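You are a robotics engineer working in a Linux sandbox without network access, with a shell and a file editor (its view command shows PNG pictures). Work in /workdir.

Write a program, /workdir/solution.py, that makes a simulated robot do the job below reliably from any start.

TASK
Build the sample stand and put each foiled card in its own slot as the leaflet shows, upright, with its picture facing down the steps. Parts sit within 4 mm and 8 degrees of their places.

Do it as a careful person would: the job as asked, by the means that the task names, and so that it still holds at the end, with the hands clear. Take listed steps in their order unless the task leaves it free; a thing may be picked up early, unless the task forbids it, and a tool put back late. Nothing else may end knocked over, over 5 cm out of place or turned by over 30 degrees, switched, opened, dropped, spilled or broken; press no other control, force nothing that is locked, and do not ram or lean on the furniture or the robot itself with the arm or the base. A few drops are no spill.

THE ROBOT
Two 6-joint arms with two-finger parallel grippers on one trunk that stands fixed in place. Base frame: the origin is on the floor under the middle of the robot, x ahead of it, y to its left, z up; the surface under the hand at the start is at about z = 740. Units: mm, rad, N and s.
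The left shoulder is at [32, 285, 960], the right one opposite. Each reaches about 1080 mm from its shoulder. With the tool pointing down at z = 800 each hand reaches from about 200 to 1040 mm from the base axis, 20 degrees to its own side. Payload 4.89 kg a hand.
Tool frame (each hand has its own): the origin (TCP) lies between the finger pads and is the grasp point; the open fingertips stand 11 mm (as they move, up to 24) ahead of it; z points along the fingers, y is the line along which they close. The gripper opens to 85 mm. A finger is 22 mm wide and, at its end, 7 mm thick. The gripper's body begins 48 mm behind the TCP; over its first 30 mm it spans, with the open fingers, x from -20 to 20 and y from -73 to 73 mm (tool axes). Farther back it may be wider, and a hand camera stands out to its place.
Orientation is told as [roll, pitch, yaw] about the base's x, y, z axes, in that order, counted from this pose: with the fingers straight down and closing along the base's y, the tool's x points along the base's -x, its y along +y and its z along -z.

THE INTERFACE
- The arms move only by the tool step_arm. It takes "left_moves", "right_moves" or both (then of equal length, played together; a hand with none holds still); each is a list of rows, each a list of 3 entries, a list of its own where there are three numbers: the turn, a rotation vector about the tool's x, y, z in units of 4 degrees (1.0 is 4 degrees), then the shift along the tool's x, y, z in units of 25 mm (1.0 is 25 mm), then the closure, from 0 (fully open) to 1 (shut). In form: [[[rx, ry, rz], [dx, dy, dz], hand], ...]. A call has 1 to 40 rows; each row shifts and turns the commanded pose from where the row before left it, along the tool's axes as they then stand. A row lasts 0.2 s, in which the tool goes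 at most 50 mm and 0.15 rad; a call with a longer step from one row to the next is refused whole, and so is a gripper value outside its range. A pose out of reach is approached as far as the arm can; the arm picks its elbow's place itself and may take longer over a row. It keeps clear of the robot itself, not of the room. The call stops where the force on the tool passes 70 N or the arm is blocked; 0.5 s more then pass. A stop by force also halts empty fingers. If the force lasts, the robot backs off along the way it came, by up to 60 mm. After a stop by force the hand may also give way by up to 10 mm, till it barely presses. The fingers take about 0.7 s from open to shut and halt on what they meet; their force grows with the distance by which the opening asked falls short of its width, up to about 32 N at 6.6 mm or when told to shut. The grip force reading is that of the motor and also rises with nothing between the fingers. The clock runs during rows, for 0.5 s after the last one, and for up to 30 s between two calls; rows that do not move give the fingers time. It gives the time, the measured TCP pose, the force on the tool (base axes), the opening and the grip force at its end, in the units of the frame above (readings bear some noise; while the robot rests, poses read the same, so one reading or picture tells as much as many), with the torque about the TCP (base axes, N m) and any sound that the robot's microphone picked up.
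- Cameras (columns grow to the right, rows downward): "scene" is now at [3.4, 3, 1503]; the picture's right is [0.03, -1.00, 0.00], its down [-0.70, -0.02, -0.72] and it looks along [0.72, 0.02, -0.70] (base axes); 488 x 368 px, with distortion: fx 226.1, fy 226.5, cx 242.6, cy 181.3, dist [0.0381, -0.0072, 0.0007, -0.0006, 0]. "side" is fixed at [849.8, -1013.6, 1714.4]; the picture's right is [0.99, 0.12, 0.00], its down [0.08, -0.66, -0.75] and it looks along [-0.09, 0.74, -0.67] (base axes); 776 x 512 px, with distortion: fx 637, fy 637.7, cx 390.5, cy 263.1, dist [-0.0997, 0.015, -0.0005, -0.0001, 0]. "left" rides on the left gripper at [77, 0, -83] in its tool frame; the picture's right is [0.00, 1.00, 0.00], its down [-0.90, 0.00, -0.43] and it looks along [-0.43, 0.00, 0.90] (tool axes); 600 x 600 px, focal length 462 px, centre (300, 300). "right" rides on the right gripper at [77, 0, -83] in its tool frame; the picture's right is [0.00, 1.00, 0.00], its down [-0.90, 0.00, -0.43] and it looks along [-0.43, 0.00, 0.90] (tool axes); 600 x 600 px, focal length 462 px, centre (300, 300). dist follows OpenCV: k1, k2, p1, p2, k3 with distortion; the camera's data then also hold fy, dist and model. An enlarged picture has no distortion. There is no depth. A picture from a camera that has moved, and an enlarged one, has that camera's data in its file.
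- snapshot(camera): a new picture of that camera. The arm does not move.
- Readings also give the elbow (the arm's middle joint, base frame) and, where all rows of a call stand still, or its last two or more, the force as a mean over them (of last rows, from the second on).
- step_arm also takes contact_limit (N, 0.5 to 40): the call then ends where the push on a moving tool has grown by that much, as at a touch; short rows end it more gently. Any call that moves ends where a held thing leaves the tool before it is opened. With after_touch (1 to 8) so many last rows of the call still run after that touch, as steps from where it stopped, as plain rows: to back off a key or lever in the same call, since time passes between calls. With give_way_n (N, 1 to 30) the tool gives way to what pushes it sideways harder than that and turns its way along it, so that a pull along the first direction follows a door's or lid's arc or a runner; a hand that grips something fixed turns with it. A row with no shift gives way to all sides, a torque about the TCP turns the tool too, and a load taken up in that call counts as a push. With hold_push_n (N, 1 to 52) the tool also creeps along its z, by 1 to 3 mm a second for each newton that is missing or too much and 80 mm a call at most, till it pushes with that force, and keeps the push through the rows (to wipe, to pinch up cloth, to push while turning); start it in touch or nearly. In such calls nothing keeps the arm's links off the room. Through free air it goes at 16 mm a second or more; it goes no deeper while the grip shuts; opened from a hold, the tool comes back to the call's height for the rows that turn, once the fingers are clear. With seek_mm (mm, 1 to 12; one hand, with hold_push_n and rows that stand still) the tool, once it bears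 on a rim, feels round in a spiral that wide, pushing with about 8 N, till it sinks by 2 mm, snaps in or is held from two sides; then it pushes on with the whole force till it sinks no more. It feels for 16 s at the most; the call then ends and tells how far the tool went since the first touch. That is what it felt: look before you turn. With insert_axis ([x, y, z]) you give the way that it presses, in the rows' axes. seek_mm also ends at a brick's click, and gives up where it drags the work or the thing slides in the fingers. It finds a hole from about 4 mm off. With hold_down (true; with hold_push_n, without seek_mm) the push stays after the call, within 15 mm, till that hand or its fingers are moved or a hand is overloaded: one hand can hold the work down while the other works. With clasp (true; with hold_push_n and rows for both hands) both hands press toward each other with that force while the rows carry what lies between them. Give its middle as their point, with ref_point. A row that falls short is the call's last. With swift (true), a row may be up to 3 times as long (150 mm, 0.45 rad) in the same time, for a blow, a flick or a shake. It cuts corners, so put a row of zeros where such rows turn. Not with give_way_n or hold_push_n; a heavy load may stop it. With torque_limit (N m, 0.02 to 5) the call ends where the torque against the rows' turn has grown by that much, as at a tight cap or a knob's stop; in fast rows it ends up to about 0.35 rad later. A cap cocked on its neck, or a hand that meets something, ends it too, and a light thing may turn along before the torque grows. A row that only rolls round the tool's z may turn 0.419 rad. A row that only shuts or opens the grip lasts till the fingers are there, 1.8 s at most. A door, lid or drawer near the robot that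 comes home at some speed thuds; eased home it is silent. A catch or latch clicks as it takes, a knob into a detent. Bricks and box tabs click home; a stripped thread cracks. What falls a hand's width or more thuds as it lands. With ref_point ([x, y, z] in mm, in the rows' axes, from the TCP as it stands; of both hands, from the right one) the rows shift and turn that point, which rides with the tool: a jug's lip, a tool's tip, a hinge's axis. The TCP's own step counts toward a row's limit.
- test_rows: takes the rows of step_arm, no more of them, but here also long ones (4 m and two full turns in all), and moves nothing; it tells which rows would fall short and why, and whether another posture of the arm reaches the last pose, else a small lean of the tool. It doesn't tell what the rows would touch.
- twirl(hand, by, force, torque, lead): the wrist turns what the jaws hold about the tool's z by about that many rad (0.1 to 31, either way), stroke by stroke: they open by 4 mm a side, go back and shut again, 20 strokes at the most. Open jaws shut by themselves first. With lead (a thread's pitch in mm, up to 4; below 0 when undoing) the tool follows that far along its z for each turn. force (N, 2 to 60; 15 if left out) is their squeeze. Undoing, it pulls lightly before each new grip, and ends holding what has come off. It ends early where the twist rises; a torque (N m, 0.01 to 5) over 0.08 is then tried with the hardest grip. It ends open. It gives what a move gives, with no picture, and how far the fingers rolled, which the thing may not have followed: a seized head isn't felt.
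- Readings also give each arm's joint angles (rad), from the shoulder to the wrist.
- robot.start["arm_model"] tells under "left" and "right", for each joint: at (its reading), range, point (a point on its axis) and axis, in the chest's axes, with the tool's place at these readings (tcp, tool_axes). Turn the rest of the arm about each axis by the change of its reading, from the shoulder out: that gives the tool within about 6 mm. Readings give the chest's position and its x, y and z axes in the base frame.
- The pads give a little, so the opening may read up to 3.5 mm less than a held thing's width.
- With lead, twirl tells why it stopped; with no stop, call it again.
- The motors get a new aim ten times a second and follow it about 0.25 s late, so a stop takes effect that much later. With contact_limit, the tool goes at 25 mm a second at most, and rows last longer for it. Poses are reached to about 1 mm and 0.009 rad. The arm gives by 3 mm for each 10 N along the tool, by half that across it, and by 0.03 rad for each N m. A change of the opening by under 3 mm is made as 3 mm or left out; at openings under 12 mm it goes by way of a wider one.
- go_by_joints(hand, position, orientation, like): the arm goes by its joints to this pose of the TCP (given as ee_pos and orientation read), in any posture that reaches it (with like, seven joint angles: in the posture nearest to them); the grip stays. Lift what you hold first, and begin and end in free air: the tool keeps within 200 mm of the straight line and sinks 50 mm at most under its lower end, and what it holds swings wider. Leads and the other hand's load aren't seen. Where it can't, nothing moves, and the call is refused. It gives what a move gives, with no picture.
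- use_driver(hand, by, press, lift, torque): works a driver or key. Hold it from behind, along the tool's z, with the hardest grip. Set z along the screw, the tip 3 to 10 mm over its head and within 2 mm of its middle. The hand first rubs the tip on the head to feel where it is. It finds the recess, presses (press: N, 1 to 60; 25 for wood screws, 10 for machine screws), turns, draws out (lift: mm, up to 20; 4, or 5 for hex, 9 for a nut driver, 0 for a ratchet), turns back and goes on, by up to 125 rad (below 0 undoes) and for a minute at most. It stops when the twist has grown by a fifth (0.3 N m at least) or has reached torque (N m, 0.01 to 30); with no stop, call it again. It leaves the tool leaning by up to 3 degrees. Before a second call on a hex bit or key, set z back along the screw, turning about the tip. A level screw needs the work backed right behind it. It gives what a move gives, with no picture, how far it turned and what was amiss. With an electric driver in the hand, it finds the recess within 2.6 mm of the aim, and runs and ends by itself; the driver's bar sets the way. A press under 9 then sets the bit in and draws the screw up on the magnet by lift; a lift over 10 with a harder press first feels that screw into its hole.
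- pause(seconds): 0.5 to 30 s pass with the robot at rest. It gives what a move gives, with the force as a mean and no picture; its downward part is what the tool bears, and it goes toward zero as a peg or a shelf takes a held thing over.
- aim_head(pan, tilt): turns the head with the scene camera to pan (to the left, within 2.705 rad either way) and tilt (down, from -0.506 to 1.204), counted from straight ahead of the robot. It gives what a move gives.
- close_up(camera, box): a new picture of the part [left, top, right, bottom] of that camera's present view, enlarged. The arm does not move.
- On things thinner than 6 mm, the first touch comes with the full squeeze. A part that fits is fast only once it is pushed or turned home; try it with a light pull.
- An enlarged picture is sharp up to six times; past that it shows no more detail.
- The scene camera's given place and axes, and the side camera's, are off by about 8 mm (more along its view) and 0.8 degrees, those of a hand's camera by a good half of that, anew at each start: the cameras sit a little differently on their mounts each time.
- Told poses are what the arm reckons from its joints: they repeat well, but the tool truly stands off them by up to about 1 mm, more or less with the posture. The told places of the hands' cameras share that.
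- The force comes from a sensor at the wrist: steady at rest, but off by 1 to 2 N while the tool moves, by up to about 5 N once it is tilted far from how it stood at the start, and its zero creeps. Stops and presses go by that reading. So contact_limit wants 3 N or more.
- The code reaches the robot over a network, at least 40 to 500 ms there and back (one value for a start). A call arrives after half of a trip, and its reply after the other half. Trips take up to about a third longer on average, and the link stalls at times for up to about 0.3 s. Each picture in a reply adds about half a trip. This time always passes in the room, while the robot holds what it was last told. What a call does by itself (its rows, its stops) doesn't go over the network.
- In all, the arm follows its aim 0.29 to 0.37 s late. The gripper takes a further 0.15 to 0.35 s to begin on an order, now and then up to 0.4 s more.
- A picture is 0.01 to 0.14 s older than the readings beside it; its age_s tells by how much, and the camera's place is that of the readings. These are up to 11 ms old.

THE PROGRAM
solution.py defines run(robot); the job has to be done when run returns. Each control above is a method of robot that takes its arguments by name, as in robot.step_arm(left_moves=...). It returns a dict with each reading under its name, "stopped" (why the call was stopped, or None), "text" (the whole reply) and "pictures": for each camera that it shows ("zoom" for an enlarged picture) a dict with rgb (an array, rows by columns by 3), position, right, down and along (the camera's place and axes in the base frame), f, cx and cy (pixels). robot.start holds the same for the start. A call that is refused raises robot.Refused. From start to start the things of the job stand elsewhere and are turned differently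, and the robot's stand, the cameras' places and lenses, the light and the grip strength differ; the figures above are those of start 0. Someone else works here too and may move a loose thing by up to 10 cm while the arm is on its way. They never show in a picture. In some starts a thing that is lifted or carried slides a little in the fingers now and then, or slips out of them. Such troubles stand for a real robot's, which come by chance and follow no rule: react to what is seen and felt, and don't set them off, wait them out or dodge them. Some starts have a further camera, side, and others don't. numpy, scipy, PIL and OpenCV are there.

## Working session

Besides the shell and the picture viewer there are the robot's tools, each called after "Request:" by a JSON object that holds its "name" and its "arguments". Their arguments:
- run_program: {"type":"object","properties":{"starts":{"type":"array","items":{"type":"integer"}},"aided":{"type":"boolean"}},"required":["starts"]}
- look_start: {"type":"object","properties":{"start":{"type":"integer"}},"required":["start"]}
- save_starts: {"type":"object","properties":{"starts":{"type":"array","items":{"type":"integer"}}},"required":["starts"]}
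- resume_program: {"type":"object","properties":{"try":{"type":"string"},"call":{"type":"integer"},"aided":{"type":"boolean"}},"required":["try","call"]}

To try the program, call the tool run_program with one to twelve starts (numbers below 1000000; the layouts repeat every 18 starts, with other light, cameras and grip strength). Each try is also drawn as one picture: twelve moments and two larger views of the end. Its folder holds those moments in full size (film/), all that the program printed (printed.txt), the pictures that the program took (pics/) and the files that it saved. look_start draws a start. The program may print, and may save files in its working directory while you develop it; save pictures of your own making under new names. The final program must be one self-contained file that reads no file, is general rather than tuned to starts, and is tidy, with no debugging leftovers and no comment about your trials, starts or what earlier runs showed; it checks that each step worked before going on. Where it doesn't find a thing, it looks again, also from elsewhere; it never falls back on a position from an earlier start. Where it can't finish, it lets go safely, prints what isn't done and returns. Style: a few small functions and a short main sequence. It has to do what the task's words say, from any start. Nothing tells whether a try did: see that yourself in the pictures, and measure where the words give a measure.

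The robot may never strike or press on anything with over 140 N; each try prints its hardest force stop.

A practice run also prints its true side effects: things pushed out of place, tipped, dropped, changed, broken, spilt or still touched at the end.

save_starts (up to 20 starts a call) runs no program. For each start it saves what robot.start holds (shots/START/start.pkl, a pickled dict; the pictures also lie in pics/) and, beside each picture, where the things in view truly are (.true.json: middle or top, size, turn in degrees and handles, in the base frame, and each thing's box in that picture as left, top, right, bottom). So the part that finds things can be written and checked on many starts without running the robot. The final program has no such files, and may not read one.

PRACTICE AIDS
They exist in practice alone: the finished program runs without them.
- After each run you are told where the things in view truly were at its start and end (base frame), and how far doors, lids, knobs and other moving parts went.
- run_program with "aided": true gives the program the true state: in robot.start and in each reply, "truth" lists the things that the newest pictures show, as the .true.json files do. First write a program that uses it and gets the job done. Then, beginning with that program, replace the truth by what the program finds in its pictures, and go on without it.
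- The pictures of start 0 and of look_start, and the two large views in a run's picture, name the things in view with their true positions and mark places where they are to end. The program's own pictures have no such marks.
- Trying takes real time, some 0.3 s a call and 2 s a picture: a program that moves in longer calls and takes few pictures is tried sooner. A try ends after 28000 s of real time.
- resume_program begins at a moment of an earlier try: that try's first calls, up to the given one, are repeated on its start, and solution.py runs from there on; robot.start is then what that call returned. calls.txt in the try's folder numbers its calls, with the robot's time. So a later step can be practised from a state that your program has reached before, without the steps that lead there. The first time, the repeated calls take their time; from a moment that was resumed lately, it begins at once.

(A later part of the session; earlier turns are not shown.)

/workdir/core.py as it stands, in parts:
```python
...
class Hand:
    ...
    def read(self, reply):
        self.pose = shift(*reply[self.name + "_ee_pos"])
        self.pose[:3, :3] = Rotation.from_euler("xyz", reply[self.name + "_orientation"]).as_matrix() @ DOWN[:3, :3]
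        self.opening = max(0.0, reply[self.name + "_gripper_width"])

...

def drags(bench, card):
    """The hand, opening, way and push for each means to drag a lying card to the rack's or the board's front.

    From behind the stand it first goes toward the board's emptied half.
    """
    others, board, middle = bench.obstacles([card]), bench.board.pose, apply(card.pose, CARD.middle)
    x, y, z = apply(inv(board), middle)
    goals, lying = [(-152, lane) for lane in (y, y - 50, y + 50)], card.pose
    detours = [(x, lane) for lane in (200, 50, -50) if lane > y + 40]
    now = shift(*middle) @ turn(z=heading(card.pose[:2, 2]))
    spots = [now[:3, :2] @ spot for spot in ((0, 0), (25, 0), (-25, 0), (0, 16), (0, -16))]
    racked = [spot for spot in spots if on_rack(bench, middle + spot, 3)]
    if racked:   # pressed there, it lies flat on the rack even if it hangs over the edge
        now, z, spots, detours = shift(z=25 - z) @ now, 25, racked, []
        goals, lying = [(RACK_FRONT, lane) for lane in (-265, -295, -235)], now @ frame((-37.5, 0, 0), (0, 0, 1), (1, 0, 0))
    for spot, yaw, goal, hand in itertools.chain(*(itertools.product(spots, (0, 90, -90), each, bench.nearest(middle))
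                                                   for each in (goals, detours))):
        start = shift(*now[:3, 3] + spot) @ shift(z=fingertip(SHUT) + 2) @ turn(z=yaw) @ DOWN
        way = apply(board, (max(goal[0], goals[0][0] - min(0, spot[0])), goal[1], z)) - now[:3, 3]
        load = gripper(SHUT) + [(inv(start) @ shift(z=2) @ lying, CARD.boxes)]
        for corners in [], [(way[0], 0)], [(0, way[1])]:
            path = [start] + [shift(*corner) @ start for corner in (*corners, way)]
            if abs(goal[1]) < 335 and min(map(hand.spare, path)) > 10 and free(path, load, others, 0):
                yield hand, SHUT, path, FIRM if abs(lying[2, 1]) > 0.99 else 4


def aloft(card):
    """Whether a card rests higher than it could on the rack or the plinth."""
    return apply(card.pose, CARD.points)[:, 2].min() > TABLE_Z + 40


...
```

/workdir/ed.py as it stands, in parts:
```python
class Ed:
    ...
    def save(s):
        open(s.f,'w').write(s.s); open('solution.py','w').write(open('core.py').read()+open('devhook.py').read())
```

```bash
cd /workdir && python3 - <<'EOF'
import re
new=open('core.py').read(); old=open('core_v17.py').read()
def cut(s):
    a=s.index('def drags(bench, card):'); b=s.index('def aloft(card):'); return a,b
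a,b=cut(new); c,d=cut(old)
new=new[:a]+old[c:d]+new[b:]
open('core.py','w').write(new)
EOF
diff core_v17.py core.py; awk 'length>120' core.py; cp core.py core_v18.py; cp core.py solution.py; python3 -c "import solution; print('ok')"; python3 -m pyflakes solution.py 2>/dev/null; grep -n "open(\|pickle\|truth\|imwrite\|import os" solution.py; sed -n 860,892p solution.py; sed -n '/^def seat_part/,$p' solution.py; pgrep -af python
```

```text
868,876c868,874
< def calibrate(bench, hand):
<     """Looks at the plinth from three sides to find how the hand's camera really sits."""
<     side = hand.side
<     views = visit(bench, hand, bench.plinth.pose, [(-50, side * 120, 220, -side * 90, 0),
<                                                    (-130, side * 40, 230, 0, 0), (-50, side * 40, 200, side * 90, -10)])
<     plinth, pads = bench.plinth, Thing(OPEN_PADS, np.eye(4), hand)
<     board = inv(plinth.pose) @ bench.board.pose
<     hand.mount.pose = HAND_CAMERA
<     loose = {plinth: (30, 30, 0.01, 0.02, 0.02, 4), hand.mount: (4, 4, 6, 0.6, 0.6, 0.6)}
---
> def fit_mount(views, hand, plinth):
>     """Finds how a hand's camera really sits, from its open pads and the plinth; tells whether both were seen."""
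>     pads, hand.mount.pose = Thing(OPEN_PADS, np.eye(4), hand), HAND_CAMERA
>     offsets = [shift(*depth * HAND_CAMERA[:3, 2]) @ aside for depth in range(-21, 22, 7) for aside in around(5)]
>     search(views, [pads], {pads: (5, 5, 5, 0.1, 0.1, 0.1)}, offsets, (4, 2, 0.7, 0))
>     pads.pose, hand.mount.pose = np.eye(4), inv(pads.pose) @ HAND_CAMERA
>     loose = {plinth: (30, 30, 0.01, 0.02, 0.02, 4), hand.mount: (2, 2, 3, 0.6, 0.6, 0.6)}
880c878,886
<     if min(fit(views, [plinth, pads], loose, [pads], (4, 2, 1, 0)).values()) < 0.65:
---
>     return min(fit(views, [plinth, pads], loose, [pads], (4, 2, 1, 0)).values()) > 0.65
> 
> 
> def calibrate(bench, hand):
>     """Looks at the plinth from three sides to find where it lies and how the hand's camera sits."""
>     side, plinth, board = hand.side, bench.plinth, inv(bench.plinth.pose) @ bench.board.pose
>     views = visit(bench, hand, plinth.pose, [(-50, side * 120, 220, -side * 90, 0),
>                                              (-130, side * 40, 230, 0, 0), (-50, side * 40, 200, side * 90, -10)])
>     if not fit_mount(views, hand, plinth):
ok
SLOTTED = (2, 2, 0.5, 1, 0.5, 1)
HELD = {CHEEK: (0.02, 0.1, 3, 0.2, 0.02, 0.1), RAIL: (3, 0.1, 3, 0.2, 3, 0.1), CARD: (3, 0.1, 3, 0.2, 3, 0.1)}
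HEAD = (0.5, 0.5, 0.5, 0.15, 0.15, 0.05)
LEFT_STATIONS = [(-60, 200, 290, 0, -15), (-130, 310, 260, 0, 0)]   # over the board's half where the wood lies
LENGTHWISE = [shift(x) for x in (0, -13, 13)]   # starting poses for search()
SLID = [shift(x, 0, -z) for z in range(0, 56, 8) for x in (0, -9, 9)[:3 if z < 10 else 1]] + [turn(y=-8), turn(y=8)]


def fit_mount(views, hand, plinth):
    """Finds how a hand's camera really sits, from its open pads and the plinth; tells whether both were seen."""
    pads, hand.mount.pose = Thing(OPEN_PADS, np.eye(4), hand), HAND_CAMERA
    offsets = [shift(*depth * HAND_CAMERA[:3, 2]) @ aside for depth in range(-21, 22, 7) for aside in around(5)]
    search(views, [pads], {pads: (5, 5, 5, 0.1, 0.1, 0.1)}, offsets, (4, 2, 0.7, 0))
    pads.pose, hand.mount.pose = np.eye(4), inv(pads.pose) @ HAND_CAMERA
    loose = {plinth: (30, 30, 0.01, 0.02, 0.02, 4), hand.mount: (2, 2, 3, 0.6, 0.6, 0.6)}
    search(views, [plinth], loose, around(24), (20, 12, 6, 3))
    search(views, [plinth], loose, around(7), (6, 3, 1.5, 0))
    loose = {plinth: (3, 3, 1, 0.02, 0.02, 1), hand.mount: (2, 2, 2, 0.4, 0.4, 0.4)}
    return min(fit(views, [plinth, pads], loose, [pads], (4, 2, 1, 0)).values()) > 0.65


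def calibrate(bench, hand):
    """Looks at the plinth from three sides to find where it lies and how the hand's camera sits."""
    side, plinth, board = hand.side, bench.plinth, inv(bench.plinth.pose) @ bench.board.pose
    views = visit(bench, hand, plinth.pose, [(-50, side * 120, 220, -side * 90, 0),
                                             (-130, side * 40, 230, 0, 0), (-50, side * 40, 200, side * 90, -10)])
    if not fit_mount(views, hand, plinth):
        raise Trouble("the plinth was not recognised")
    bench.board.pose = plinth.pose @ board
    return views


def upright(bench, pose):
def seat_part(bench, part, place):
    """Puts a held part into its place, lets go and checks that it sits there."""
    hand = part.holder
    insert(bench, hand, part, place)
    let_go(bench, hand, part)
    views, bench.focus = glance(bench, hand, part), part.pose[:2, 3]
    loose = {**dict.fromkeys([part] + supports(bench, place), STANDING), views[-1].mount: HEAD}
    share = fit(views, bench.things, loose, reaches=(2.5, 1, 0))[part]
    turn_to_marks(views, part, bench.things)
    if share < 0.4 or not seated(bench, place, part):
        raise Trouble(f"the {describe(place)} does not sit right")
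    if part.shape is not CHEEK and marks(views, part, bench.things) < MARKED:
        raise Trouble(f"the {describe(place)} does not show the right side")
    bench.built[place] = part


def fill(bench, place):
    """Takes the right part to a place; tells whether there was a way. Wood that lies badly is first set down better."""
    parts, goal = [part for part in bench.loose(place[0]) if part.label == wanted(place)], seat(bench, place)
    for part in sorted(parts, key=lambda each: (level(bench, each), each.pose[0, 3])):
        if seated(bench, place, part):
            bench.built[place] = part
            return True
        if not all(liftable(part.shape, pose, bench.obstacles([part])) for pose in (part.pose, goal)):
            continue
        if part.shape is not CARD and not (level(bench, part) and next(picks(bench, part, goal), [np.inf])[0] < 45):
            spot = fetch(bench, part, list(itertools.islice(free_spots(bench, part), 8)))
            if spot is not None:
                set_down(bench, part, spot)
        if fetch(bench, part, [goal]) is not None:
            seat_part(bench, part, place)
            return True
        if part.shape is CARD and aloft(part) and slide(bench, part):   # off the stand, while there is room to
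            return True
    return False


def retreat(bench):
    """Frees both hands and parks them."""
    for part in [t for t in bench.things if t.holder and not holding(t.holder, t.shape, inv(t.grasped))]:
        bench.focus = part.world()[:2, 3]
        part.pose, part.holder, part.pivot = part.origin, None, np.eye(4)
    held = [t for t in bench.things if t.holder]
    for hand in bench.hands:
        if not any(t.holder is hand for t in held) and apart(hand.pose, hand.home)[0] > 20:
            if hand.closure == 1:
                bench.grip(hand, hand.opening + 10)
            bench.move(hand, hand.drawn_in(hand.pose @ shift(z=-70), 5), stride=12)
            park(bench, hand)
    for part in held:
        bench.move(part.holder, part.holder.drawn_in(shift(z=LIFT) @ part.holder.pose, 5), stride=8)
        put_away(bench, part)
    park(bench, *bench.hands)


def build(bench):
    """Fills the places in the leaflet's order, as far as the parts can be had, and checks the finished stand."""
    (look_again if bench.surveyed else survey)(bench)
    while todo := bench.todo():
        missed = Counter(label for label, _ in bench.misses)
        places = sorted((place for place in todo if place[0] is todo[0][0]), key=lambda place: missed[wanted(place)])
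        cards = bench.loose(CARD) if todo[0][0] is CARD else []
        if not any(fill(bench, place) for place in places) and not any(slide(bench, card) for card in cards):
            bench.margin -= 1
            raise Trouble(f"the {describe(todo[0])} is not in sight or out of reach")
    inspect(bench)
    if bench.todo():
        raise Trouble(f"the {describe(bench.todo()[0])} is not in its place")


def run(robot):
    bench, setbacks = Bench(robot), []
    while setbacks.count(len(bench.built)) < 6 and len(setbacks) < 20:
        try:
            if setbacks:
                retreat(bench)
            build(bench)
            print("The stand is built and all nine cards are in their slots.")
            return
        except (Trouble, robot.Refused) as trouble:
            print(f"Setback: {trouble}.")
            setbacks.append(len(bench.built))
    try:
        retreat(bench)
    except (Trouble, robot.Refused) as trouble:
        print(f"The hands are not clear: {trouble}.")
    print("Not done:", ", ".join(describe(place) for place in bench.todo()))
```

Request:
{"name": "run_program", "arguments": {"starts": [7012,7013,7014,7015,7016,7017,7018,7019,7020,7021,7022,7023]}}

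```text
start 7012: the program ran to its end; ended at 958 s after 401 calls; force stops 0; side effects: none; picture: runs/063_start7012/film.png
truly, at the start (base frame, mm): stepped cheek middle [770.0, 255.0, 798.0], turned -90.0 degrees; stepped cheek middle [936.0, 255.0, 798.0], turned -90.0 degrees; card rail middle [853.0, 190.0, 761.0], turned 0.0 degrees; flower sample middle [803.0, -383.0, 789.0], turned -90.0 degrees; star sample middle [903.0, -297.0, 789.0], turned -90.0 degrees; wreath sample middle [753.0, -297.0, 789.0], turned -90.0 degrees; card rail middle [893.0, 117.0, 761.0], turned -167.0 degrees; star sample middle [853.0, -383.0, 789.0], turned -90.0 degrees; wreath sample middle [953.0, -297.0, 789.0], turned -90.0 degrees; flower sample middle [753.0, -383.0, 789.0], turned -90.0 degrees; card rail middle [698.0, -84.0, 761.0], turned 105.0 degrees; wreath sample middle [853.0, -297.0, 789.0], turned -90.0 degrees; flower sample middle [803.0, -297.0, 789.0], turned -90.0 degrees; star sample middle [903.0, -383.0, 789.0], turned -90.0 degrees
truly, at the end (base frame, mm): stepped cheek middle [863.0, -200.0, 806.0], turned -90.0 degrees; stepped cheek middle [863.0, 10.0, 806.0], turned -90.0 degrees; card rail middle [863.0, -95.0, 825.0], turned -90.0 degrees; flower sample middle [819.0, -31.0, 833.0], turned -90.0 degrees; star sample middle [819.0, -95.0, 833.0], turned -90.0 degrees; wreath sample middle [819.0, -159.0, 833.0], turned -90.0 degrees; card rail middle [907.0, -95.0, 851.0], turned -90.0 degrees; star sample middle [863.0, -31.0, 859.0], turned -90.0 degrees; wreath sample middle [863.0, -95.0, 859.0], turned -90.0 degrees; flower sample middle [863.0, -159.0, 859.0], turned -90.0 degrees; card rail middle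 [819.0, -94.0, 799.0], turned -90.0 degrees; wreath sample middle [907.0, -31.0, 885.0], turned -90.0 degrees; flower sample middle [906.0, -95.0, 885.0], turned -90.0 degrees; star sample middle [906.0, -159.0, 885.0], turned -90.0 degrees; folded blue t-shirt middle [874.0, 425.0, 771.0], turned -89.0 degrees; folded blue t-shirt middle [873.0, 417.0, 750.0], turned -91.0 degrees
Setback: the right hand was stopped: stopped in row 6 (right hand): the held thing left the tool; the commanded pose is now the measured one.
The stand is built and all nine cards are in their slots.

start 7013: the program ran to its end; ended at 651 s after 338 calls; force stops 0; side effects: none; picture: runs/063_start7013/film.png
truly, at the start (base frame, mm): stepped cheek middle [720.0, 355.0, 798.0], turned -90.0 degrees; stepped cheek middle [886.0, 355.0, 798.0], turned -90.0 degrees; card rail middle [803.0, 290.0, 761.0], turned 0.0 degrees; flower sample middle [753.0, -283.0, 789.0], turned -90.0 degrees; star sample middle [853.0, -197.0, 789.0], turned -90.0 degrees; wreath sample middle [703.0, -197.0, 789.0], turned -90.0 degrees; card rail middle [749.0, 196.0, 761.0], turned 17.0 degrees; star sample middle [803.0, -283.0, 789.0], turned -90.0 degrees; wreath sample middle [903.0, -197.0, 789.0], turned -90.0 degrees; flower sample middle [703.0, -283.0, 789.0], turned -90.0 degrees; card rail middle [953.0, -37.0, 761.0], turned -94.0 degrees; wreath sample middle [803.0, -197.0, 789.0], turned -90.0 degrees; flower sample middle [753.0, -197.0, 789.0], turned -90.0 degrees; star sample middle [853.0, -283.0, 789.0], turned -90.0 degrees; stand plinth middle [813.0, 5.0, 761.0], turned -90.0 degrees; work board middle [803.0, 25.0, 752.0], turned -90.0 degrees
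truly, at the end (base frame, mm): stepped cheek middle [813.0, -100.0, 806.0], turned -90.0 degrees; stepped cheek middle [813.0, 110.0, 806.0], turned -90.0 degrees; card rail middle [813.0, 4.0, 825.0], turned 90.0 degrees; flower sample middle [768.0, 68.0, 833.0], turned -90.0 degrees; star sample middle [768.0, 5.0, 833.0], turned -90.0 degrees; wreath sample middle [769.0, -60.0, 833.0], turned -90.0 degrees; card rail middle [769.0, 5.0, 799.0], turned -90.0 degrees; star sample middle [813.0, 68.0, 859.0], turned -90.0 degrees; wreath sample middle [813.0, 5.0, 859.0], turned -90.0 degrees; flower sample middle [814.0, -60.0, 859.0], turned -90.0 degrees; card rail middle [857.0, 5.0, 851.0], turned -90.0 degrees; wreath sample middle [859.0, 68.0, 885.0], turned -90.0 degrees; flower sample middle [857.0, 4.0, 885.0], turned -90.0 degrees; star sample middle [859.0, -59.0, 885.0], turned -90.0 degrees; folded blue t-shirt middle [824.0, 525.0, 771.0], turned -89.0 degrees; folded blue t-shirt middle [823.0, 516.0, 750.0], turned -91.0 degrees
The stand is built and all nine cards are in their slots.

start 7014: the program ran to its end; ended at 784 s after 353 calls; force stops 0; side effects: none; picture: runs/063_start7014/film.png
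truly, at the start (base frame, mm): stepped cheek middle [770.0, 255.0, 798.0], turned -90.0 degrees; stepped cheek middle [936.0, 255.0, 798.0], turned -90.0 degrees; card rail middle [768.0, 199.0, 761.0], turned 168.0 degrees; flower sample middle [803.0, -383.0, 789.0], turned -90.0 degrees; star sample middle [903.0, -297.0, 789.0], turned -90.0 degrees; wreath sample middle [753.0, -297.0, 789.0], turned -90.0 degrees; card rail middle [853.0, 135.0, 761.0], turned 0.0 degrees; star sample middle [853.0, -383.0, 789.0], turned -90.0 degrees; wreath sample middle [953.0, -297.0, 789.0], turned -90.0 degrees; flower sample middle [753.0, -383.0, 789.0], turned -90.0 degrees; card rail middle [853.0, 80.0, 761.0], turned 0.0 degrees; wreath sample middle [853.0, -297.0, 789.0], turned -90.0 degrees; flower sample middle [803.0, -297.0, 789.0], turned -90.0 degrees; star sample middle [903.0, -383.0, 789.0], turned -90.0 degrees
truly, at the end (base frame, mm): stepped cheek middle [863.0, -200.0, 806.0], turned -90.0 degrees; stepped cheek middle [863.0, 10.0, 806.0], turned -90.0 degrees; card rail middle [819.0, -95.0, 799.0], turned 90.0 degrees; flower sample middle [819.0, -32.0, 833.0], turned -90.0 degrees; star sample middle [819.0, -96.0, 833.0], turned -90.0 degrees; wreath sample middle [818.0, -159.0, 833.0], turned -91.0 degrees; card rail middle [863.0, -96.0, 825.0], turned 90.0 degrees; star sample middle [862.0, -32.0, 859.0], turned -90.0 degrees; wreath sample middle [863.0, -96.0, 859.0], turned -90.0 degrees; flower sample middle [863.0, -159.0, 859.0], turned -90.0 degrees; card rail middle [907.0, -96.0, 851.0], turned 90.0 degrees; wreath sample middle [906.0, -32.0, 885.0], turned -89.0 degrees; flower sample middle [907.0, -95.0, 885.0],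 turned -90.0 degrees; star sample middle [906.0, -160.0, 885.0], turned -90.0 degrees; folded blue t-shirt middle [874.0, 425.0, 771.0], turned -89.0 degrees; folded blue t-shirt middle [873.0, 416.0, 750.0], turned -91.0 degrees
The stand is built and all nine cards are in their slots.

start 7015: the program ran to its end; ended at 699 s after 351 calls; force stops 0; side effects: none; picture: runs/063_start7015/film.png
truly, at the start (base frame, mm): stepped cheek middle [770.0, 305.0, 798.0], turned -90.0 degrees; stepped cheek middle [936.0, 305.0, 798.0], turned -90.0 degrees; card rail middle [805.0, 257.0, 761.0], turned 173.0 degrees; flower sample middle [803.0, -333.0, 789.0], turned -90.0 degrees; star sample middle [903.0, -247.0, 789.0], turned -90.0 degrees; wreath sample middle [753.0, -247.0, 789.0], turned -90.0 degrees; card rail middle [863.0, 176.0, 761.0], turned 179.0 degrees; star sample middle [853.0, -333.0, 789.0], turned -90.0 degrees; wreath sample middle [953.0, -247.0, 789.0], turned -90.0 degrees; flower sample middle [753.0, -333.0, 789.0], turned -90.0 degrees; card rail middle [853.0, 130.0, 761.0], turned 0.0 degrees; wreath sample middle [853.0, -247.0, 789.0], turned -90.0 degrees; flower sample middle [803.0, -247.0, 789.0], turned -90.0 degrees; star sample middle [903.0, -333.0, 789.0], turned -90.0 degrees
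truly, at the end (base frame, mm): stepped cheek middle [864.0, -150.0, 806.0], turned -90.0 degrees; stepped cheek middle [863.0, 60.0, 806.0], turned -90.0 degrees; card rail middle [820.0, -45.0, 799.0], turned 90.0 degrees; flower sample middle [820.0, 19.0, 833.0], turned -90.0 degrees; star sample middle [820.0, -44.0, 833.0], turned -90.0 degrees; wreath sample middle [821.0, -109.0, 833.0], turned -90.0 degrees; card rail middle [908.0, -46.0, 851.0], turned -90.0 degrees; star sample middle [863.0, 18.0, 859.0], turned -90.0 degrees; wreath sample middle [864.0, -47.0, 859.0], turned -90.0 degrees; flower sample middle [861.0, -111.0, 859.0], turned -90.0 degrees; card rail middle [863.0, -46.0, 825.0], turned 90.0 degrees; wreath sample middle [906.0, 18.0, 885.0], turned -90.0 degrees; flower sample middle [908.0, -46.0, 885.0], turned -90.0 degrees; star sample middle [906.0, -110.0, 885.0], turned -90.0 degrees; folded blue t-shirt middle [874.0, 475.0, 771.0], turned -89.0 degrees; folded blue t-shirt middle [873.0, 466.0, 750.0], turned -91.0 degrees
The stand is built and all nine cards are in their slots.

start 7016: the program ran to its end; ended at 836 s after 380 calls; force stops 0; side effects: none; picture: runs/063_start7016/film.png
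truly, at the start (base frame, mm): stepped cheek middle [770.0, 305.0, 798.0], turned -90.0 degrees; stepped cheek middle [936.0, 305.0, 798.0], turned -90.0 degrees; card rail middle [853.0, 240.0, 761.0], turned 0.0 degrees; flower sample middle [803.0, -333.0, 789.0], turned -90.0 degrees; star sample middle [903.0, -247.0, 789.0], turned -90.0 degrees; wreath sample middle [753.0, -247.0, 789.0], turned -90.0 degrees; card rail middle [1007.0, -91.0, 761.0], turned 106.0 degrees; star sample middle [853.0, -333.0, 789.0], turned -90.0 degrees; wreath sample middle [953.0, -247.0, 789.0], turned -90.0 degrees; flower sample middle [753.0, -333.0, 789.0], turned -90.0 degrees; card rail middle [748.0, 81.0, 761.0], turned 93.0 degrees; wreath sample middle [853.0, -247.0, 789.0], turned -90.0 degrees; flower sample middle [803.0, -247.0, 789.0], turned -90.0 degrees; star sample middle [903.0, -333.0, 789.0], turned -90.0 degrees; stand plinth middle [863.0, -45.0, 761.0], turned -90.0 degrees; work board middle [853.0, -25.0, 752.0], turned -90.0 degrees
truly, at the end (base frame, mm): stepped cheek middle [863.0, -150.0, 806.0], turned -90.0 degrees; stepped cheek middle [863.0, 60.0, 806.0], turned -90.0 degrees; card rail middle [863.0, -45.0, 825.0], turned -90.0 degrees; flower sample middle [817.0, 19.0, 833.0], turned -90.0 degrees; star sample middle [819.0, -45.0, 833.0], turned -90.0 degrees; wreath sample middle [820.0, -109.0, 833.0], turned -90.0 degrees; card rail middle [907.0, -46.0, 851.0], turned 90.0 degrees; star sample middle [863.0, 19.0, 859.0], turned -90.0 degrees; wreath sample middle [864.0, -45.0, 859.0], turned -90.0 degrees; flower sample middle [864.0, -109.0, 859.0], turned -90.0 degrees; card rail middle [819.0, -45.0, 799.0], turned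 90.0 degrees; wreath sample middle [907.0, 18.0, 885.0], turned -90.0 degrees; flower sample middle [908.0, -47.0, 885.0], turned -90.0 degrees; star sample middle [906.0, -110.0, 885.0], turned -90.0 degrees; folded blue t-shirt middle [874.0, 475.0, 771.0], turned -89.0 degrees; folded blue t-shirt middle [873.0, 466.0, 750.0], turned -91.0 degrees
The stand is built and all nine cards are in their slots.

start 7017: the program ran to its end; ended at 1346 s after 613 calls; force stops 0; side effects: none; picture: runs/063_start7017/film.png
truly, at the start (base frame, mm): stepped cheek middle [720.0, 255.0, 798.0], turned -90.0 degrees; stepped cheek middle [886.0, 255.0, 798.0], turned -90.0 degrees; card rail middle [803.0, 190.0, 761.0], turned 0.0 degrees; flower sample middle [753.0, -383.0, 789.0], turned -90.0 degrees; star sample middle [853.0, -297.0, 789.0], turned -90.0 degrees; wreath sample middle [703.0, -297.0, 789.0], turned -90.0 degrees; card rail middle [803.0, 135.0, 761.0], turned 0.0 degrees; star sample middle [803.0, -383.0, 789.0], turned -90.0 degrees; wreath sample middle [903.0, -297.0, 789.0], turned -90.0 degrees; flower sample middle [703.0, -383.0, 789.0], turned -90.0 degrees; card rail middle [803.0, 80.0, 761.0], turned 0.0 degrees; wreath sample middle [803.0, -297.0, 789.0], turned -90.0 degrees; flower sample middle [753.0, -297.0, 789.0], turned -90.0 degrees; star sample middle [853.0, -383.0, 789.0], turned -90.0 degrees; folded blue t-shirt middle [824.0, 425.0, 771.0], turned -89.0 degrees; folded blue t-shirt middle [823.0, 416.0, 750.0], turned -91.0 degrees
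truly, at the end (base frame, mm): stepped cheek middle [813.0, -200.0, 806.0], turned -90.0 degrees; stepped cheek middle [812.0, 10.0, 806.0], turned -90.0 degrees; card rail middle [769.0, -96.0, 799.0], turned -90.0 degrees; flower sample middle [768.0, -32.0, 833.0], turned -90.0 degrees; star sample middle [767.0, -96.0, 833.0], turned -90.0 degrees; wreath sample middle [770.0, -160.0, 833.0], turned -90.0 degrees; card rail middle [857.0, -95.0, 851.0], turned 90.0 degrees; star sample middle [812.0, -32.0, 859.0], turned -90.0 degrees; wreath sample middle [810.0, -96.0, 859.0], turned -90.0 degrees; flower sample middle [815.0, -160.0, 859.0], turned -90.0 degrees; card rail middle [812.0, -96.0, 825.0], turned 90.0 degrees; wreath sample middle [857.0, -30.0, 885.0], turned -90.0 degrees; flower sample middle [858.0, -95.0, 885.0], turned -90.0 degrees; star sample middle [859.0, -158.0, 885.0], turned -90.0 degrees; folded blue t-shirt middle [824.0, 425.0, 771.0], turned -89.0 degrees; folded blue t-shirt middle [823.0, 416.0, 750.0], turned -91.0 degrees
Setback: the right hand was stopped: stopped in row 8 (right hand): the held thing left the tool; the commanded pose is now the measured one.
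Setback: the right hand was stopped: stopped in row 6 (right hand): the held thing left the tool; the commanded pose is now the measured one.
Setback: the card is not seen in the fingers.
Setback: the black flower card of step 3 does not sit right.
The stand is built and all nine cards are in their slots.

start 7018: the program ran to its end; ended at 883 s after 385 calls; force stops 0; side effects: none; picture: runs/063_start7018/film.png
truly, at the start (base frame, mm): stepped cheek middle [720.0, 305.0, 798.0], turned -90.0 degrees; stepped cheek middle [886.0, 305.0, 798.0], turned -90.0 degrees; card rail middle [803.0, 240.0, 761.0], turned 0.0 degrees; flower sample middle [753.0, -333.0, 789.0], turned -90.0 degrees; star sample middle [853.0, -247.0, 789.0], turned -90.0 degrees; wreath sample middle [703.0, -247.0, 789.0], turned -90.0 degrees; card rail middle [803.0, 185.0, 761.0], turned 0.0 degrees; star sample middle [803.0, -333.0, 789.0], turned -90.0 degrees; wreath sample middle [903.0, -247.0, 789.0], turned -90.0 degrees; flower sample middle [703.0, -333.0, 789.0], turned -90.0 degrees; card rail middle [803.0, 130.0, 761.0], turned 0.0 degrees; wreath sample middle [803.0, -247.0, 789.0], turned -90.0 degrees; flower sample middle [753.0, -247.0, 789.0], turned -90.0 degrees; star sample middle [853.0, -333.0, 789.0], turned -90.0 degrees; work board middle [803.0, -25.0, 752.0], turned -90.0 degrees; stand plinth middle [813.0, -45.0, 761.0], turned -90.0 degrees
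truly, at the end (base frame, mm): stepped cheek middle [812.0, -150.0, 806.0], turned -90.0 degrees; stepped cheek middle [813.0, 60.0, 806.0], turned -90.0 degrees; card rail middle [856.0, -45.0, 851.0], turned -90.0 degrees; flower sample middle [767.0, 20.0, 833.0], turned -91.0 degrees; star sample middle [769.0, -44.0, 833.0], turned -91.0 degrees; wreath sample middle [765.0, -109.0, 833.0], turned -91.0 degrees; card rail middle [813.0, -44.0, 825.0], turned -90.0 degrees; star sample middle [813.0, 19.0, 859.0], turned -91.0 degrees; wreath sample middle [813.0, -44.0, 859.0], turned -90.0 degrees; flower sample middle [811.0, -108.0, 859.0], turned -90.0 degrees; card rail middle [769.0, -45.0, 799.0], turned -91.0 degrees; wreath sample middle [854.0, 18.0, 885.0], turned -90.0 degrees; flower sample middle [856.0, -45.0, 885.0], turned -90.0 degrees; star sample middle [856.0, -109.0, 885.0], turned -90.0 degrees; folded blue t-shirt middle [824.0, 475.0, 771.0], turned -89.0 degrees; folded blue t-shirt middle [823.0, 466.0, 750.0], turned -91.0 degrees
Setback: the rail is not where it was.
The stand is built and all nine cards are in their slots.

start 7019: the program ran to its end; ended at 819 s after 392 calls; force stops 0; side effects: none; picture: runs/063_start7019/film.png
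truly, at the start (base frame, mm): stepped cheek middle [720.0, 305.0, 798.0], turned -90.0 degrees; stepped cheek middle [886.0, 305.0, 798.0], turned -90.0 degrees; card rail middle [789.0, 228.0, 761.0], turned -1.0 degrees; flower sample middle [753.0, -333.0, 789.0], turned -90.0 degrees; star sample middle [853.0, -247.0, 789.0], turned -90.0 degrees; wreath sample middle [703.0, -247.0, 789.0], turned -90.0 degrees; card rail middle [803.0, 185.0, 761.0], turned 0.0 degrees; star sample middle [803.0, -333.0, 789.0], turned -90.0 degrees; wreath sample middle [903.0, -247.0, 789.0], turned -90.0 degrees; flower sample middle [703.0, -333.0, 789.0], turned -90.0 degrees; card rail middle [742.0, 137.0, 761.0], turned -173.0 degrees; wreath sample middle [803.0, -247.0, 789.0], turned -90.0 degrees; flower sample middle [753.0, -247.0, 789.0], turned -90.0 degrees; star sample middle [853.0, -333.0, 789.0], turned -90.0 degrees; stand plinth middle [813.0, -45.0, 761.0], turned -90.0 degrees; work board middle [803.0, -25.0, 752.0], turned -90.0 degrees
truly, at the end (base frame, mm): stepped cheek middle [813.0, -150.0, 806.0], turned -90.0 degrees; stepped cheek middle [813.0, 60.0, 806.0], turned -90.0 degrees; card rail middle [813.0, -45.0, 825.0], turned -90.0 degrees; flower sample middle [771.0, 18.0, 833.0], turned -90.0 degrees; star sample middle [769.0, -45.0, 833.0], turned -90.0 degrees; wreath sample middle [772.0, -110.0, 833.0], turned -90.0 degrees; card rail middle [858.0, -46.0, 851.0], turned 90.0 degrees; star sample middle [813.0, 18.0, 859.0], turned -90.0 degrees; wreath sample middle [813.0, -45.0, 859.0], turned -90.0 degrees; flower sample middle [815.0, -109.0, 859.0], turned -90.0 degrees; card rail middle [769.0, -45.0, 799.0],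 turned 90.0 degrees; wreath sample middle [858.0, 18.0, 885.0], turned -90.0 degrees; flower sample middle [858.0, -46.0, 885.0], turned -90.0 degrees; star sample middle [858.0, -110.0, 885.0], turned -90.0 degrees; folded blue t-shirt middle [824.0, 475.0, 771.0], turned -89.0 degrees; folded blue t-shirt middle [823.0, 466.0, 750.0], turned -91.0 degrees
Setback: the cheek has left the fingers.
The stand is built and all nine cards are in their slots.

start 7020: the program ran to its end; ended at 1008 s after 474 calls; force stops 0; side effects: none; picture: runs/063_start7020/film.png
truly, at the start (base frame, mm): stepped cheek middle [720.0, 305.0, 798.0], turned -90.0 degrees; stepped cheek middle [886.0, 305.0, 798.0], turned -90.0 degrees; card rail middle [803.0, 240.0, 761.0], turned 0.0 degrees; flower sample middle [753.0, -333.0, 789.0], turned -90.0 degrees; star sample middle [853.0, -247.0, 789.0], turned -90.0 degrees; wreath sample middle [703.0, -247.0, 789.0], turned -90.0 degrees; card rail middle [680.0, -39.0, 761.0], turned -86.0 degrees; star sample middle [803.0, -333.0, 789.0], turned -90.0 degrees; wreath sample middle [903.0, -247.0, 789.0], turned -90.0 degrees; flower sample middle [703.0, -333.0, 789.0], turned -90.0 degrees; card rail middle [803.0, 130.0, 761.0], turned 0.0 degrees; wreath sample middle [803.0, -247.0, 789.0], turned -90.0 degrees; flower sample middle [753.0, -247.0, 789.0], turned -90.0 degrees; star sample middle [853.0, -333.0, 789.0], turned -90.0 degrees; stand plinth middle [813.0, -45.0, 761.0], turned -90.0 degrees; work board middle [803.0, -25.0, 752.0], turned -90.0 degrees
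truly, at the end (base frame, mm): stepped cheek middle [813.0, -150.0, 806.0], turned -90.0 degrees; stepped cheek middle [814.0, 60.0, 806.0], turned -90.0 degrees; card rail middle [813.0, -45.0, 825.0], turned -90.0 degrees; flower sample middle [770.0, 19.0, 833.0], turned -90.0 degrees; star sample middle [770.0, -45.0, 833.0], turned -90.0 degrees; wreath sample middle [767.0, -109.0, 833.0], turned -90.0 degrees; card rail middle [770.0, -45.0, 799.0], turned 90.0 degrees; star sample middle [813.0, 19.0, 859.0], turned -90.0 degrees; wreath sample middle [813.0, -45.0, 859.0], turned -90.0 degrees; flower sample middle [814.0, -109.0, 859.0], turned -90.0 degrees; card rail middle [857.0, -45.0, 851.0], turned 90.0 degrees; wreath sample middle [858.0, 18.0, 885.0], turned -90.0 degrees; flower sample middle [857.0, -45.0, 885.0], turned -90.0 degrees; star sample middle [857.0, -109.0, 885.0], turned -90.0 degrees; folded blue t-shirt middle [824.0, 475.0, 771.0], turned -89.0 degrees; folded blue t-shirt middle [823.0, 466.0, 750.0], turned -91.0 degrees
Setback: the right hand was stopped: stopped in row 7 (right hand): the held thing left the tool; the commanded pose is now the measured one.
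Setback: the left hand was stopped: stopped in row 4 (left hand): the held thing left the tool; the commanded pose is now the measured one.
Setback: the black wreath card of step 1 does not show the right side.
The stand is built and all nine cards are in their slots.

start 7021: the program ran to its end; ended at 829 s after 383 calls; force stops 0; side effects: none; picture: runs/063_start7021/film.png
truly, at the start (base frame, mm): stepped cheek middle [720.0, 355.0, 798.0], turned -90.0 degrees; stepped cheek middle [886.0, 355.0, 798.0], turned -90.0 degrees; card rail middle [803.0, 290.0, 761.0], turned 0.0 degrees; flower sample middle [753.0, -283.0, 789.0], turned -90.0 degrees; star sample middle [853.0, -197.0, 789.0], turned -90.0 degrees; wreath sample middle [703.0, -197.0, 789.0], turned -90.0 degrees; card rail middle [803.0, 235.0, 761.0], turned 0.0 degrees; star sample middle [803.0, -283.0, 789.0], turned -90.0 degrees; wreath sample middle [903.0, -197.0, 789.0], turned -90.0 degrees; flower sample middle [703.0, -283.0, 789.0], turned -90.0 degrees; card rail middle [676.0, 45.0, 761.0], turned 80.0 degrees; wreath sample middle [803.0, -197.0, 789.0], turned -90.0 degrees; flower sample middle [753.0, -197.0, 789.0], turned -90.0 degrees; star sample middle [853.0, -283.0, 789.0], turned -90.0 degrees; stand plinth middle [813.0, 5.0, 761.0], turned -90.0 degrees; work board middle [803.0, 25.0, 752.0], turned -90.0 degrees
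truly, at the end (base frame, mm): stepped cheek middle [813.0, -100.0, 806.0], turned -90.0 degrees; stepped cheek middle [813.0, 110.0, 806.0], turned -90.0 degrees; card rail middle [814.0, 5.0, 825.0], turned 90.0 degrees; flower sample middle [769.0, 69.0, 833.0], turned -90.0 degrees; star sample middle [769.0, 5.0, 833.0], turned -90.0 degrees; wreath sample middle [770.0, -60.0, 833.0], turned -90.0 degrees; card rail middle [857.0, 5.0, 851.0], turned -90.0 degrees; star sample middle [812.0, 68.0, 859.0], turned -90.0 degrees; wreath sample middle [811.0, 5.0, 859.0], turned -90.0 degrees; flower sample middle [815.0, -59.0, 859.0], turned -90.0 degrees; card rail middle [769.0, 5.0, 799.0], turned 90.0 degrees; wreath sample middle [855.0, 68.0, 885.0], turned -90.0 degrees; flower sample middle [857.0, 5.0, 885.0], turned -90.0 degrees; star sample middle [857.0, -60.0, 885.0], turned -90.0 degrees; folded blue t-shirt middle [824.0, 525.0, 771.0], turned -89.0 degrees; folded blue t-shirt middle [823.0, 517.0, 750.0], turned -91.0 degrees
Setback: the cream wreath card of step 2 does not show the right side.
Setback: the cream wreath card of step 2 is not in its place.
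The stand is built and all nine cards are in their slots.

start 7022: the program ran to its end; ended at 771 s after 352 calls; force stops 0; side effects: none; picture: runs/063_start7022/film.png
truly, at the start (base frame, mm): stepped cheek middle [770.0, 305.0, 798.0], turned -90.0 degrees; stepped cheek middle [936.0, 305.0, 798.0], turned -90.0 degrees; card rail middle [853.0, 240.0, 761.0], turned 0.0 degrees; flower sample middle [803.0, -333.0, 789.0], turned -90.0 degrees; star sample middle [903.0, -247.0, 789.0], turned -90.0 degrees; wreath sample middle [753.0, -247.0, 789.0], turned -90.0 degrees; card rail middle [804.0, 183.0, 761.0], turned -2.0 degrees; star sample middle [853.0, -333.0, 789.0], turned -90.0 degrees; wreath sample middle [953.0, -247.0, 789.0], turned -90.0 degrees; flower sample middle [753.0, -333.0, 789.0], turned -90.0 degrees; card rail middle [853.0, 130.0, 761.0], turned 0.0 degrees; wreath sample middle [853.0, -247.0, 789.0], turned -90.0 degrees; flower sample middle [803.0, -247.0, 789.0], turned -90.0 degrees; star sample middle [903.0, -333.0, 789.0], turned -90.0 degrees
truly, at the end (base frame, mm): stepped cheek middle [863.0, -150.0, 806.0], turned -90.0 degrees; stepped cheek middle [863.0, 60.0, 806.0], turned -90.0 degrees; card rail middle [864.0, -46.0, 825.0], turned -90.0 degrees; flower sample middle [818.0, 19.0, 833.0], turned -90.0 degrees; star sample middle [820.0, -45.0, 833.0], turned -90.0 degrees; wreath sample middle [820.0, -109.0, 833.0], turned -91.0 degrees; card rail middle [820.0, -45.0, 799.0], turned -90.0 degrees; star sample middle [864.0, 18.0, 859.0], turned -90.0 degrees; wreath sample middle [864.0, -46.0, 859.0], turned -90.0 degrees; flower sample middle [864.0, -110.0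, 859.0], turned -90.0 degrees; card rail middle [907.0, -46.0, 851.0], turned 90.0 degrees; wreath sample middle [907.0, 18.0, 885.0], turned -90.0 degrees; flower sample middle [907.0, -46.0, 885.0], turned -90.0 degrees; star sample middle [908.0, -110.0, 885.0], turned -90.0 degrees; folded blue t-shirt middle [874.0, 475.0, 771.0], turned -89.0 degrees; folded blue t-shirt middle [873.0, 466.0, 750.0], turned -91.0 degrees
The stand is built and all nine cards are in their slots.

start 7023: the program ran to its end; ended at 1259 s after 551 calls; force stops 0; side effects: none; picture: runs/063_start7023/film.png
truly, at the start (base frame, mm): stepped cheek middle [720.0, 305.0, 798.0], turned -90.0 degrees; stepped cheek middle [886.0, 305.0, 798.0], turned -90.0 degrees; card rail middle [803.0, 240.0, 761.0], turned 0.0 degrees; flower sample middle [753.0, -333.0, 789.0], turned -90.0 degrees; star sample middle [853.0, -247.0, 789.0], turned -90.0 degrees; wreath sample middle [703.0, -247.0, 789.0], turned -90.0 degrees; card rail middle [803.0, 185.0, 761.0], turned 0.0 degrees; star sample middle [803.0, -333.0, 789.0], turned -90.0 degrees; wreath sample middle [903.0, -247.0, 789.0], turned -90.0 degrees; flower sample middle [703.0, -333.0, 789.0], turned -90.0 degrees; card rail middle [657.0, 28.0, 761.0], turned -78.0 degrees; wreath sample middle [803.0, -247.0, 789.0], turned -90.0 degrees; flower sample middle [753.0, -247.0, 789.0], turned -90.0 degrees; star sample middle [853.0, -333.0, 789.0], turned -90.0 degrees; folded blue t-shirt middle [824.0, 475.0, 771.0], turned -89.0 degrees; folded blue t-shirt middle [823.0, 467.0, 750.0], turned -91.0 degrees
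truly, at the end (base frame, mm): stepped cheek middle [812.0, -150.0, 806.0], turned -90.0 degrees; stepped cheek middle [813.0, 60.0, 806.0], turned -90.0 degrees; card rail middle [813.0, -46.0, 825.0], turned -90.0 degrees; flower sample middle [772.0, 18.0, 833.0], turned -90.0 degrees; star sample middle [769.0, -46.0, 833.0], turned -90.0 degrees; wreath sample middle [771.0, -109.0, 833.0], turned -90.0 degrees; card rail middle [857.0, -45.0, 851.0], turned 90.0 degrees; star sample middle [814.0, 18.0, 859.0], turned -90.0 degrees; wreath sample middle [813.0, -46.0, 859.0], turned -90.0 degrees; flower sample middle [813.0, -109.0, 859.0], turned -90.0 degrees; card rail middle [769.0, -46.0, 799.0], turned -90.0 degrees; wreath sample middle [858.0, 19.0, 885.0], turned -90.0 degrees; flower sample middle [857.0, -45.0, 885.0], turned -90.0 degrees; star sample middle [857.0, -110.0, 885.0], turned -90.0 degrees; folded blue t-shirt middle [824.0, 475.0, 771.0], turned -89.0 degrees; folded blue t-shirt middle [823.0, 467.0, 750.0], turned -91.0 degrees
Setback: the rail does not go into its place.
Setback: the right hand was stopped: stopped in row 13 (right hand): the held thing left the tool; the commanded pose is now the measured one.
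The stand is built and all nine cards are in their slots.
```

```bash
cd /workdir && ls runs/063_start7017 runs/063_start7017/film && ls runs/063_start7017/pics | tail -8 && python3 -c "
from PIL import Image
print(Image.open('runs/063_start7017/film.png').size)"
```

```text
runs/063_start7017:
calls.txt
film
film.png
pics
printed.txt
solution.py

runs/063_start7017/film:
00_0s.png
01_45s.png
02_116s.png
03_166s.png
04_241s.png
05_309s.png
06_454s.png
07_566s.png
08_778s.png
09_1076s.png
10_1202s.png
11_1346s.png
660_right.json
660_right.png
661_zoom.json
661_zoom.png
663_right.json
663_right.png
665_zoom.json
665_zoom.png
(1280, 1000)
```

View /workdir/runs/063_start7017/film.png

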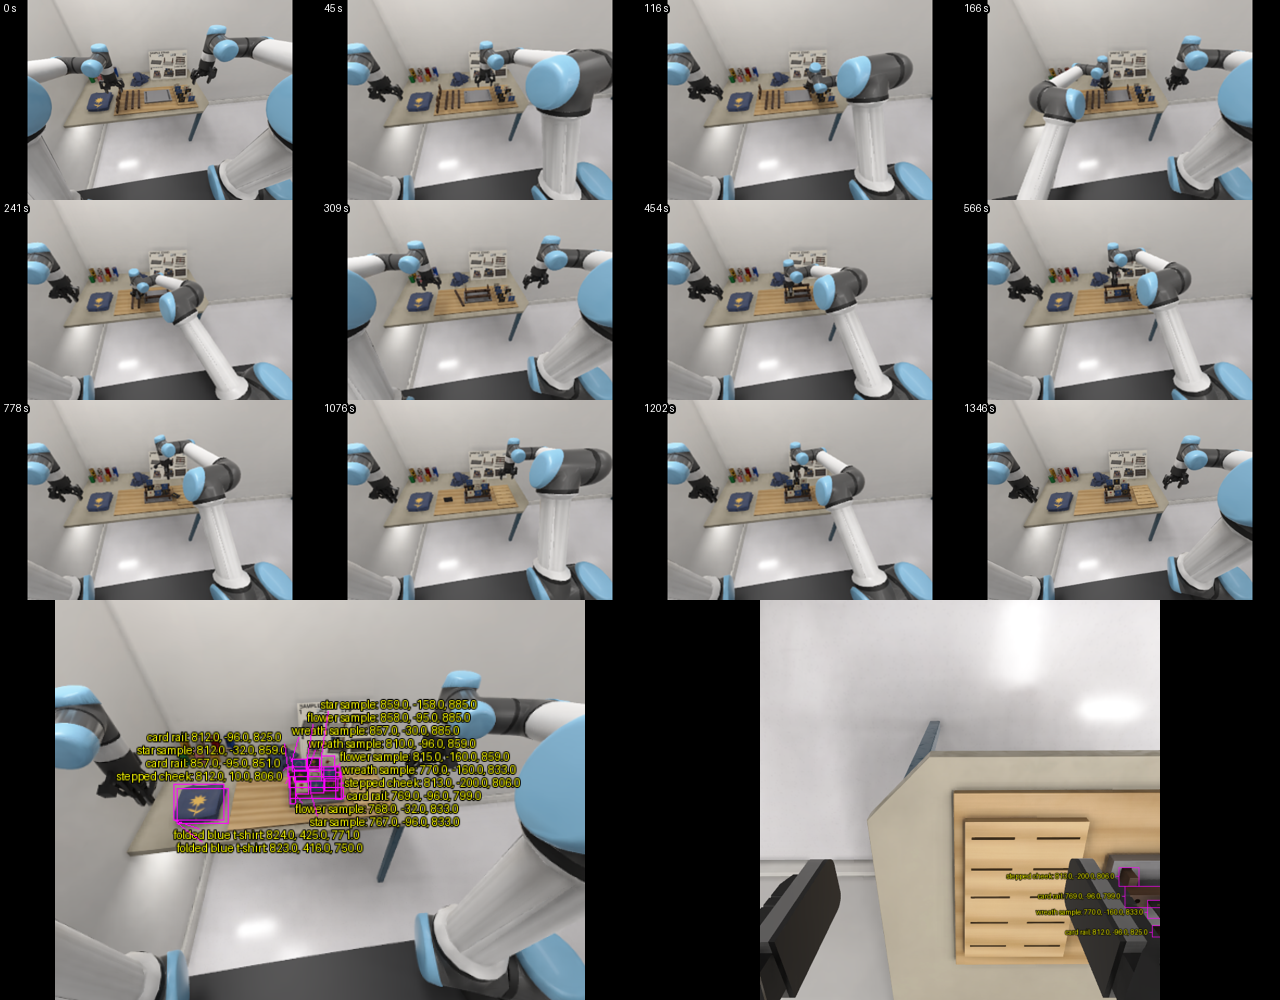

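```bash
cd /workdir && python3 - <<'EOF'
import glob, json, numpy as np
from PIL import Image, ImageDraw
tiles=[]
for s in range(7012,7024):
    f=sorted(glob.glob(f'runs/063_start{s}/pics/*_zoom.png'),key=lambda p:int(p.split('/')[-1].split('_')[0]))[-1]
    im=Image.open(f).convert('RGB'); w,h=im.size
    im=im.crop((int(w*.12),int(h*.1),int(w*.88),int(h*.9))).resize((480,400),Image.LANCZOS)
    ImageDraw.Draw(im).text((4,4),f"{s} {f.split('/')[-1]} {w}x{h}",fill=(255,0,0)); tiles.append(im)
M=Image.new('RGB',(480*4,400*3))
for i,t in enumerate(tiles): M.paste(t,(480*(i%4),400*(i//4)))
M.save('final_montage.png')
EOF
```

```text
(no output)
```

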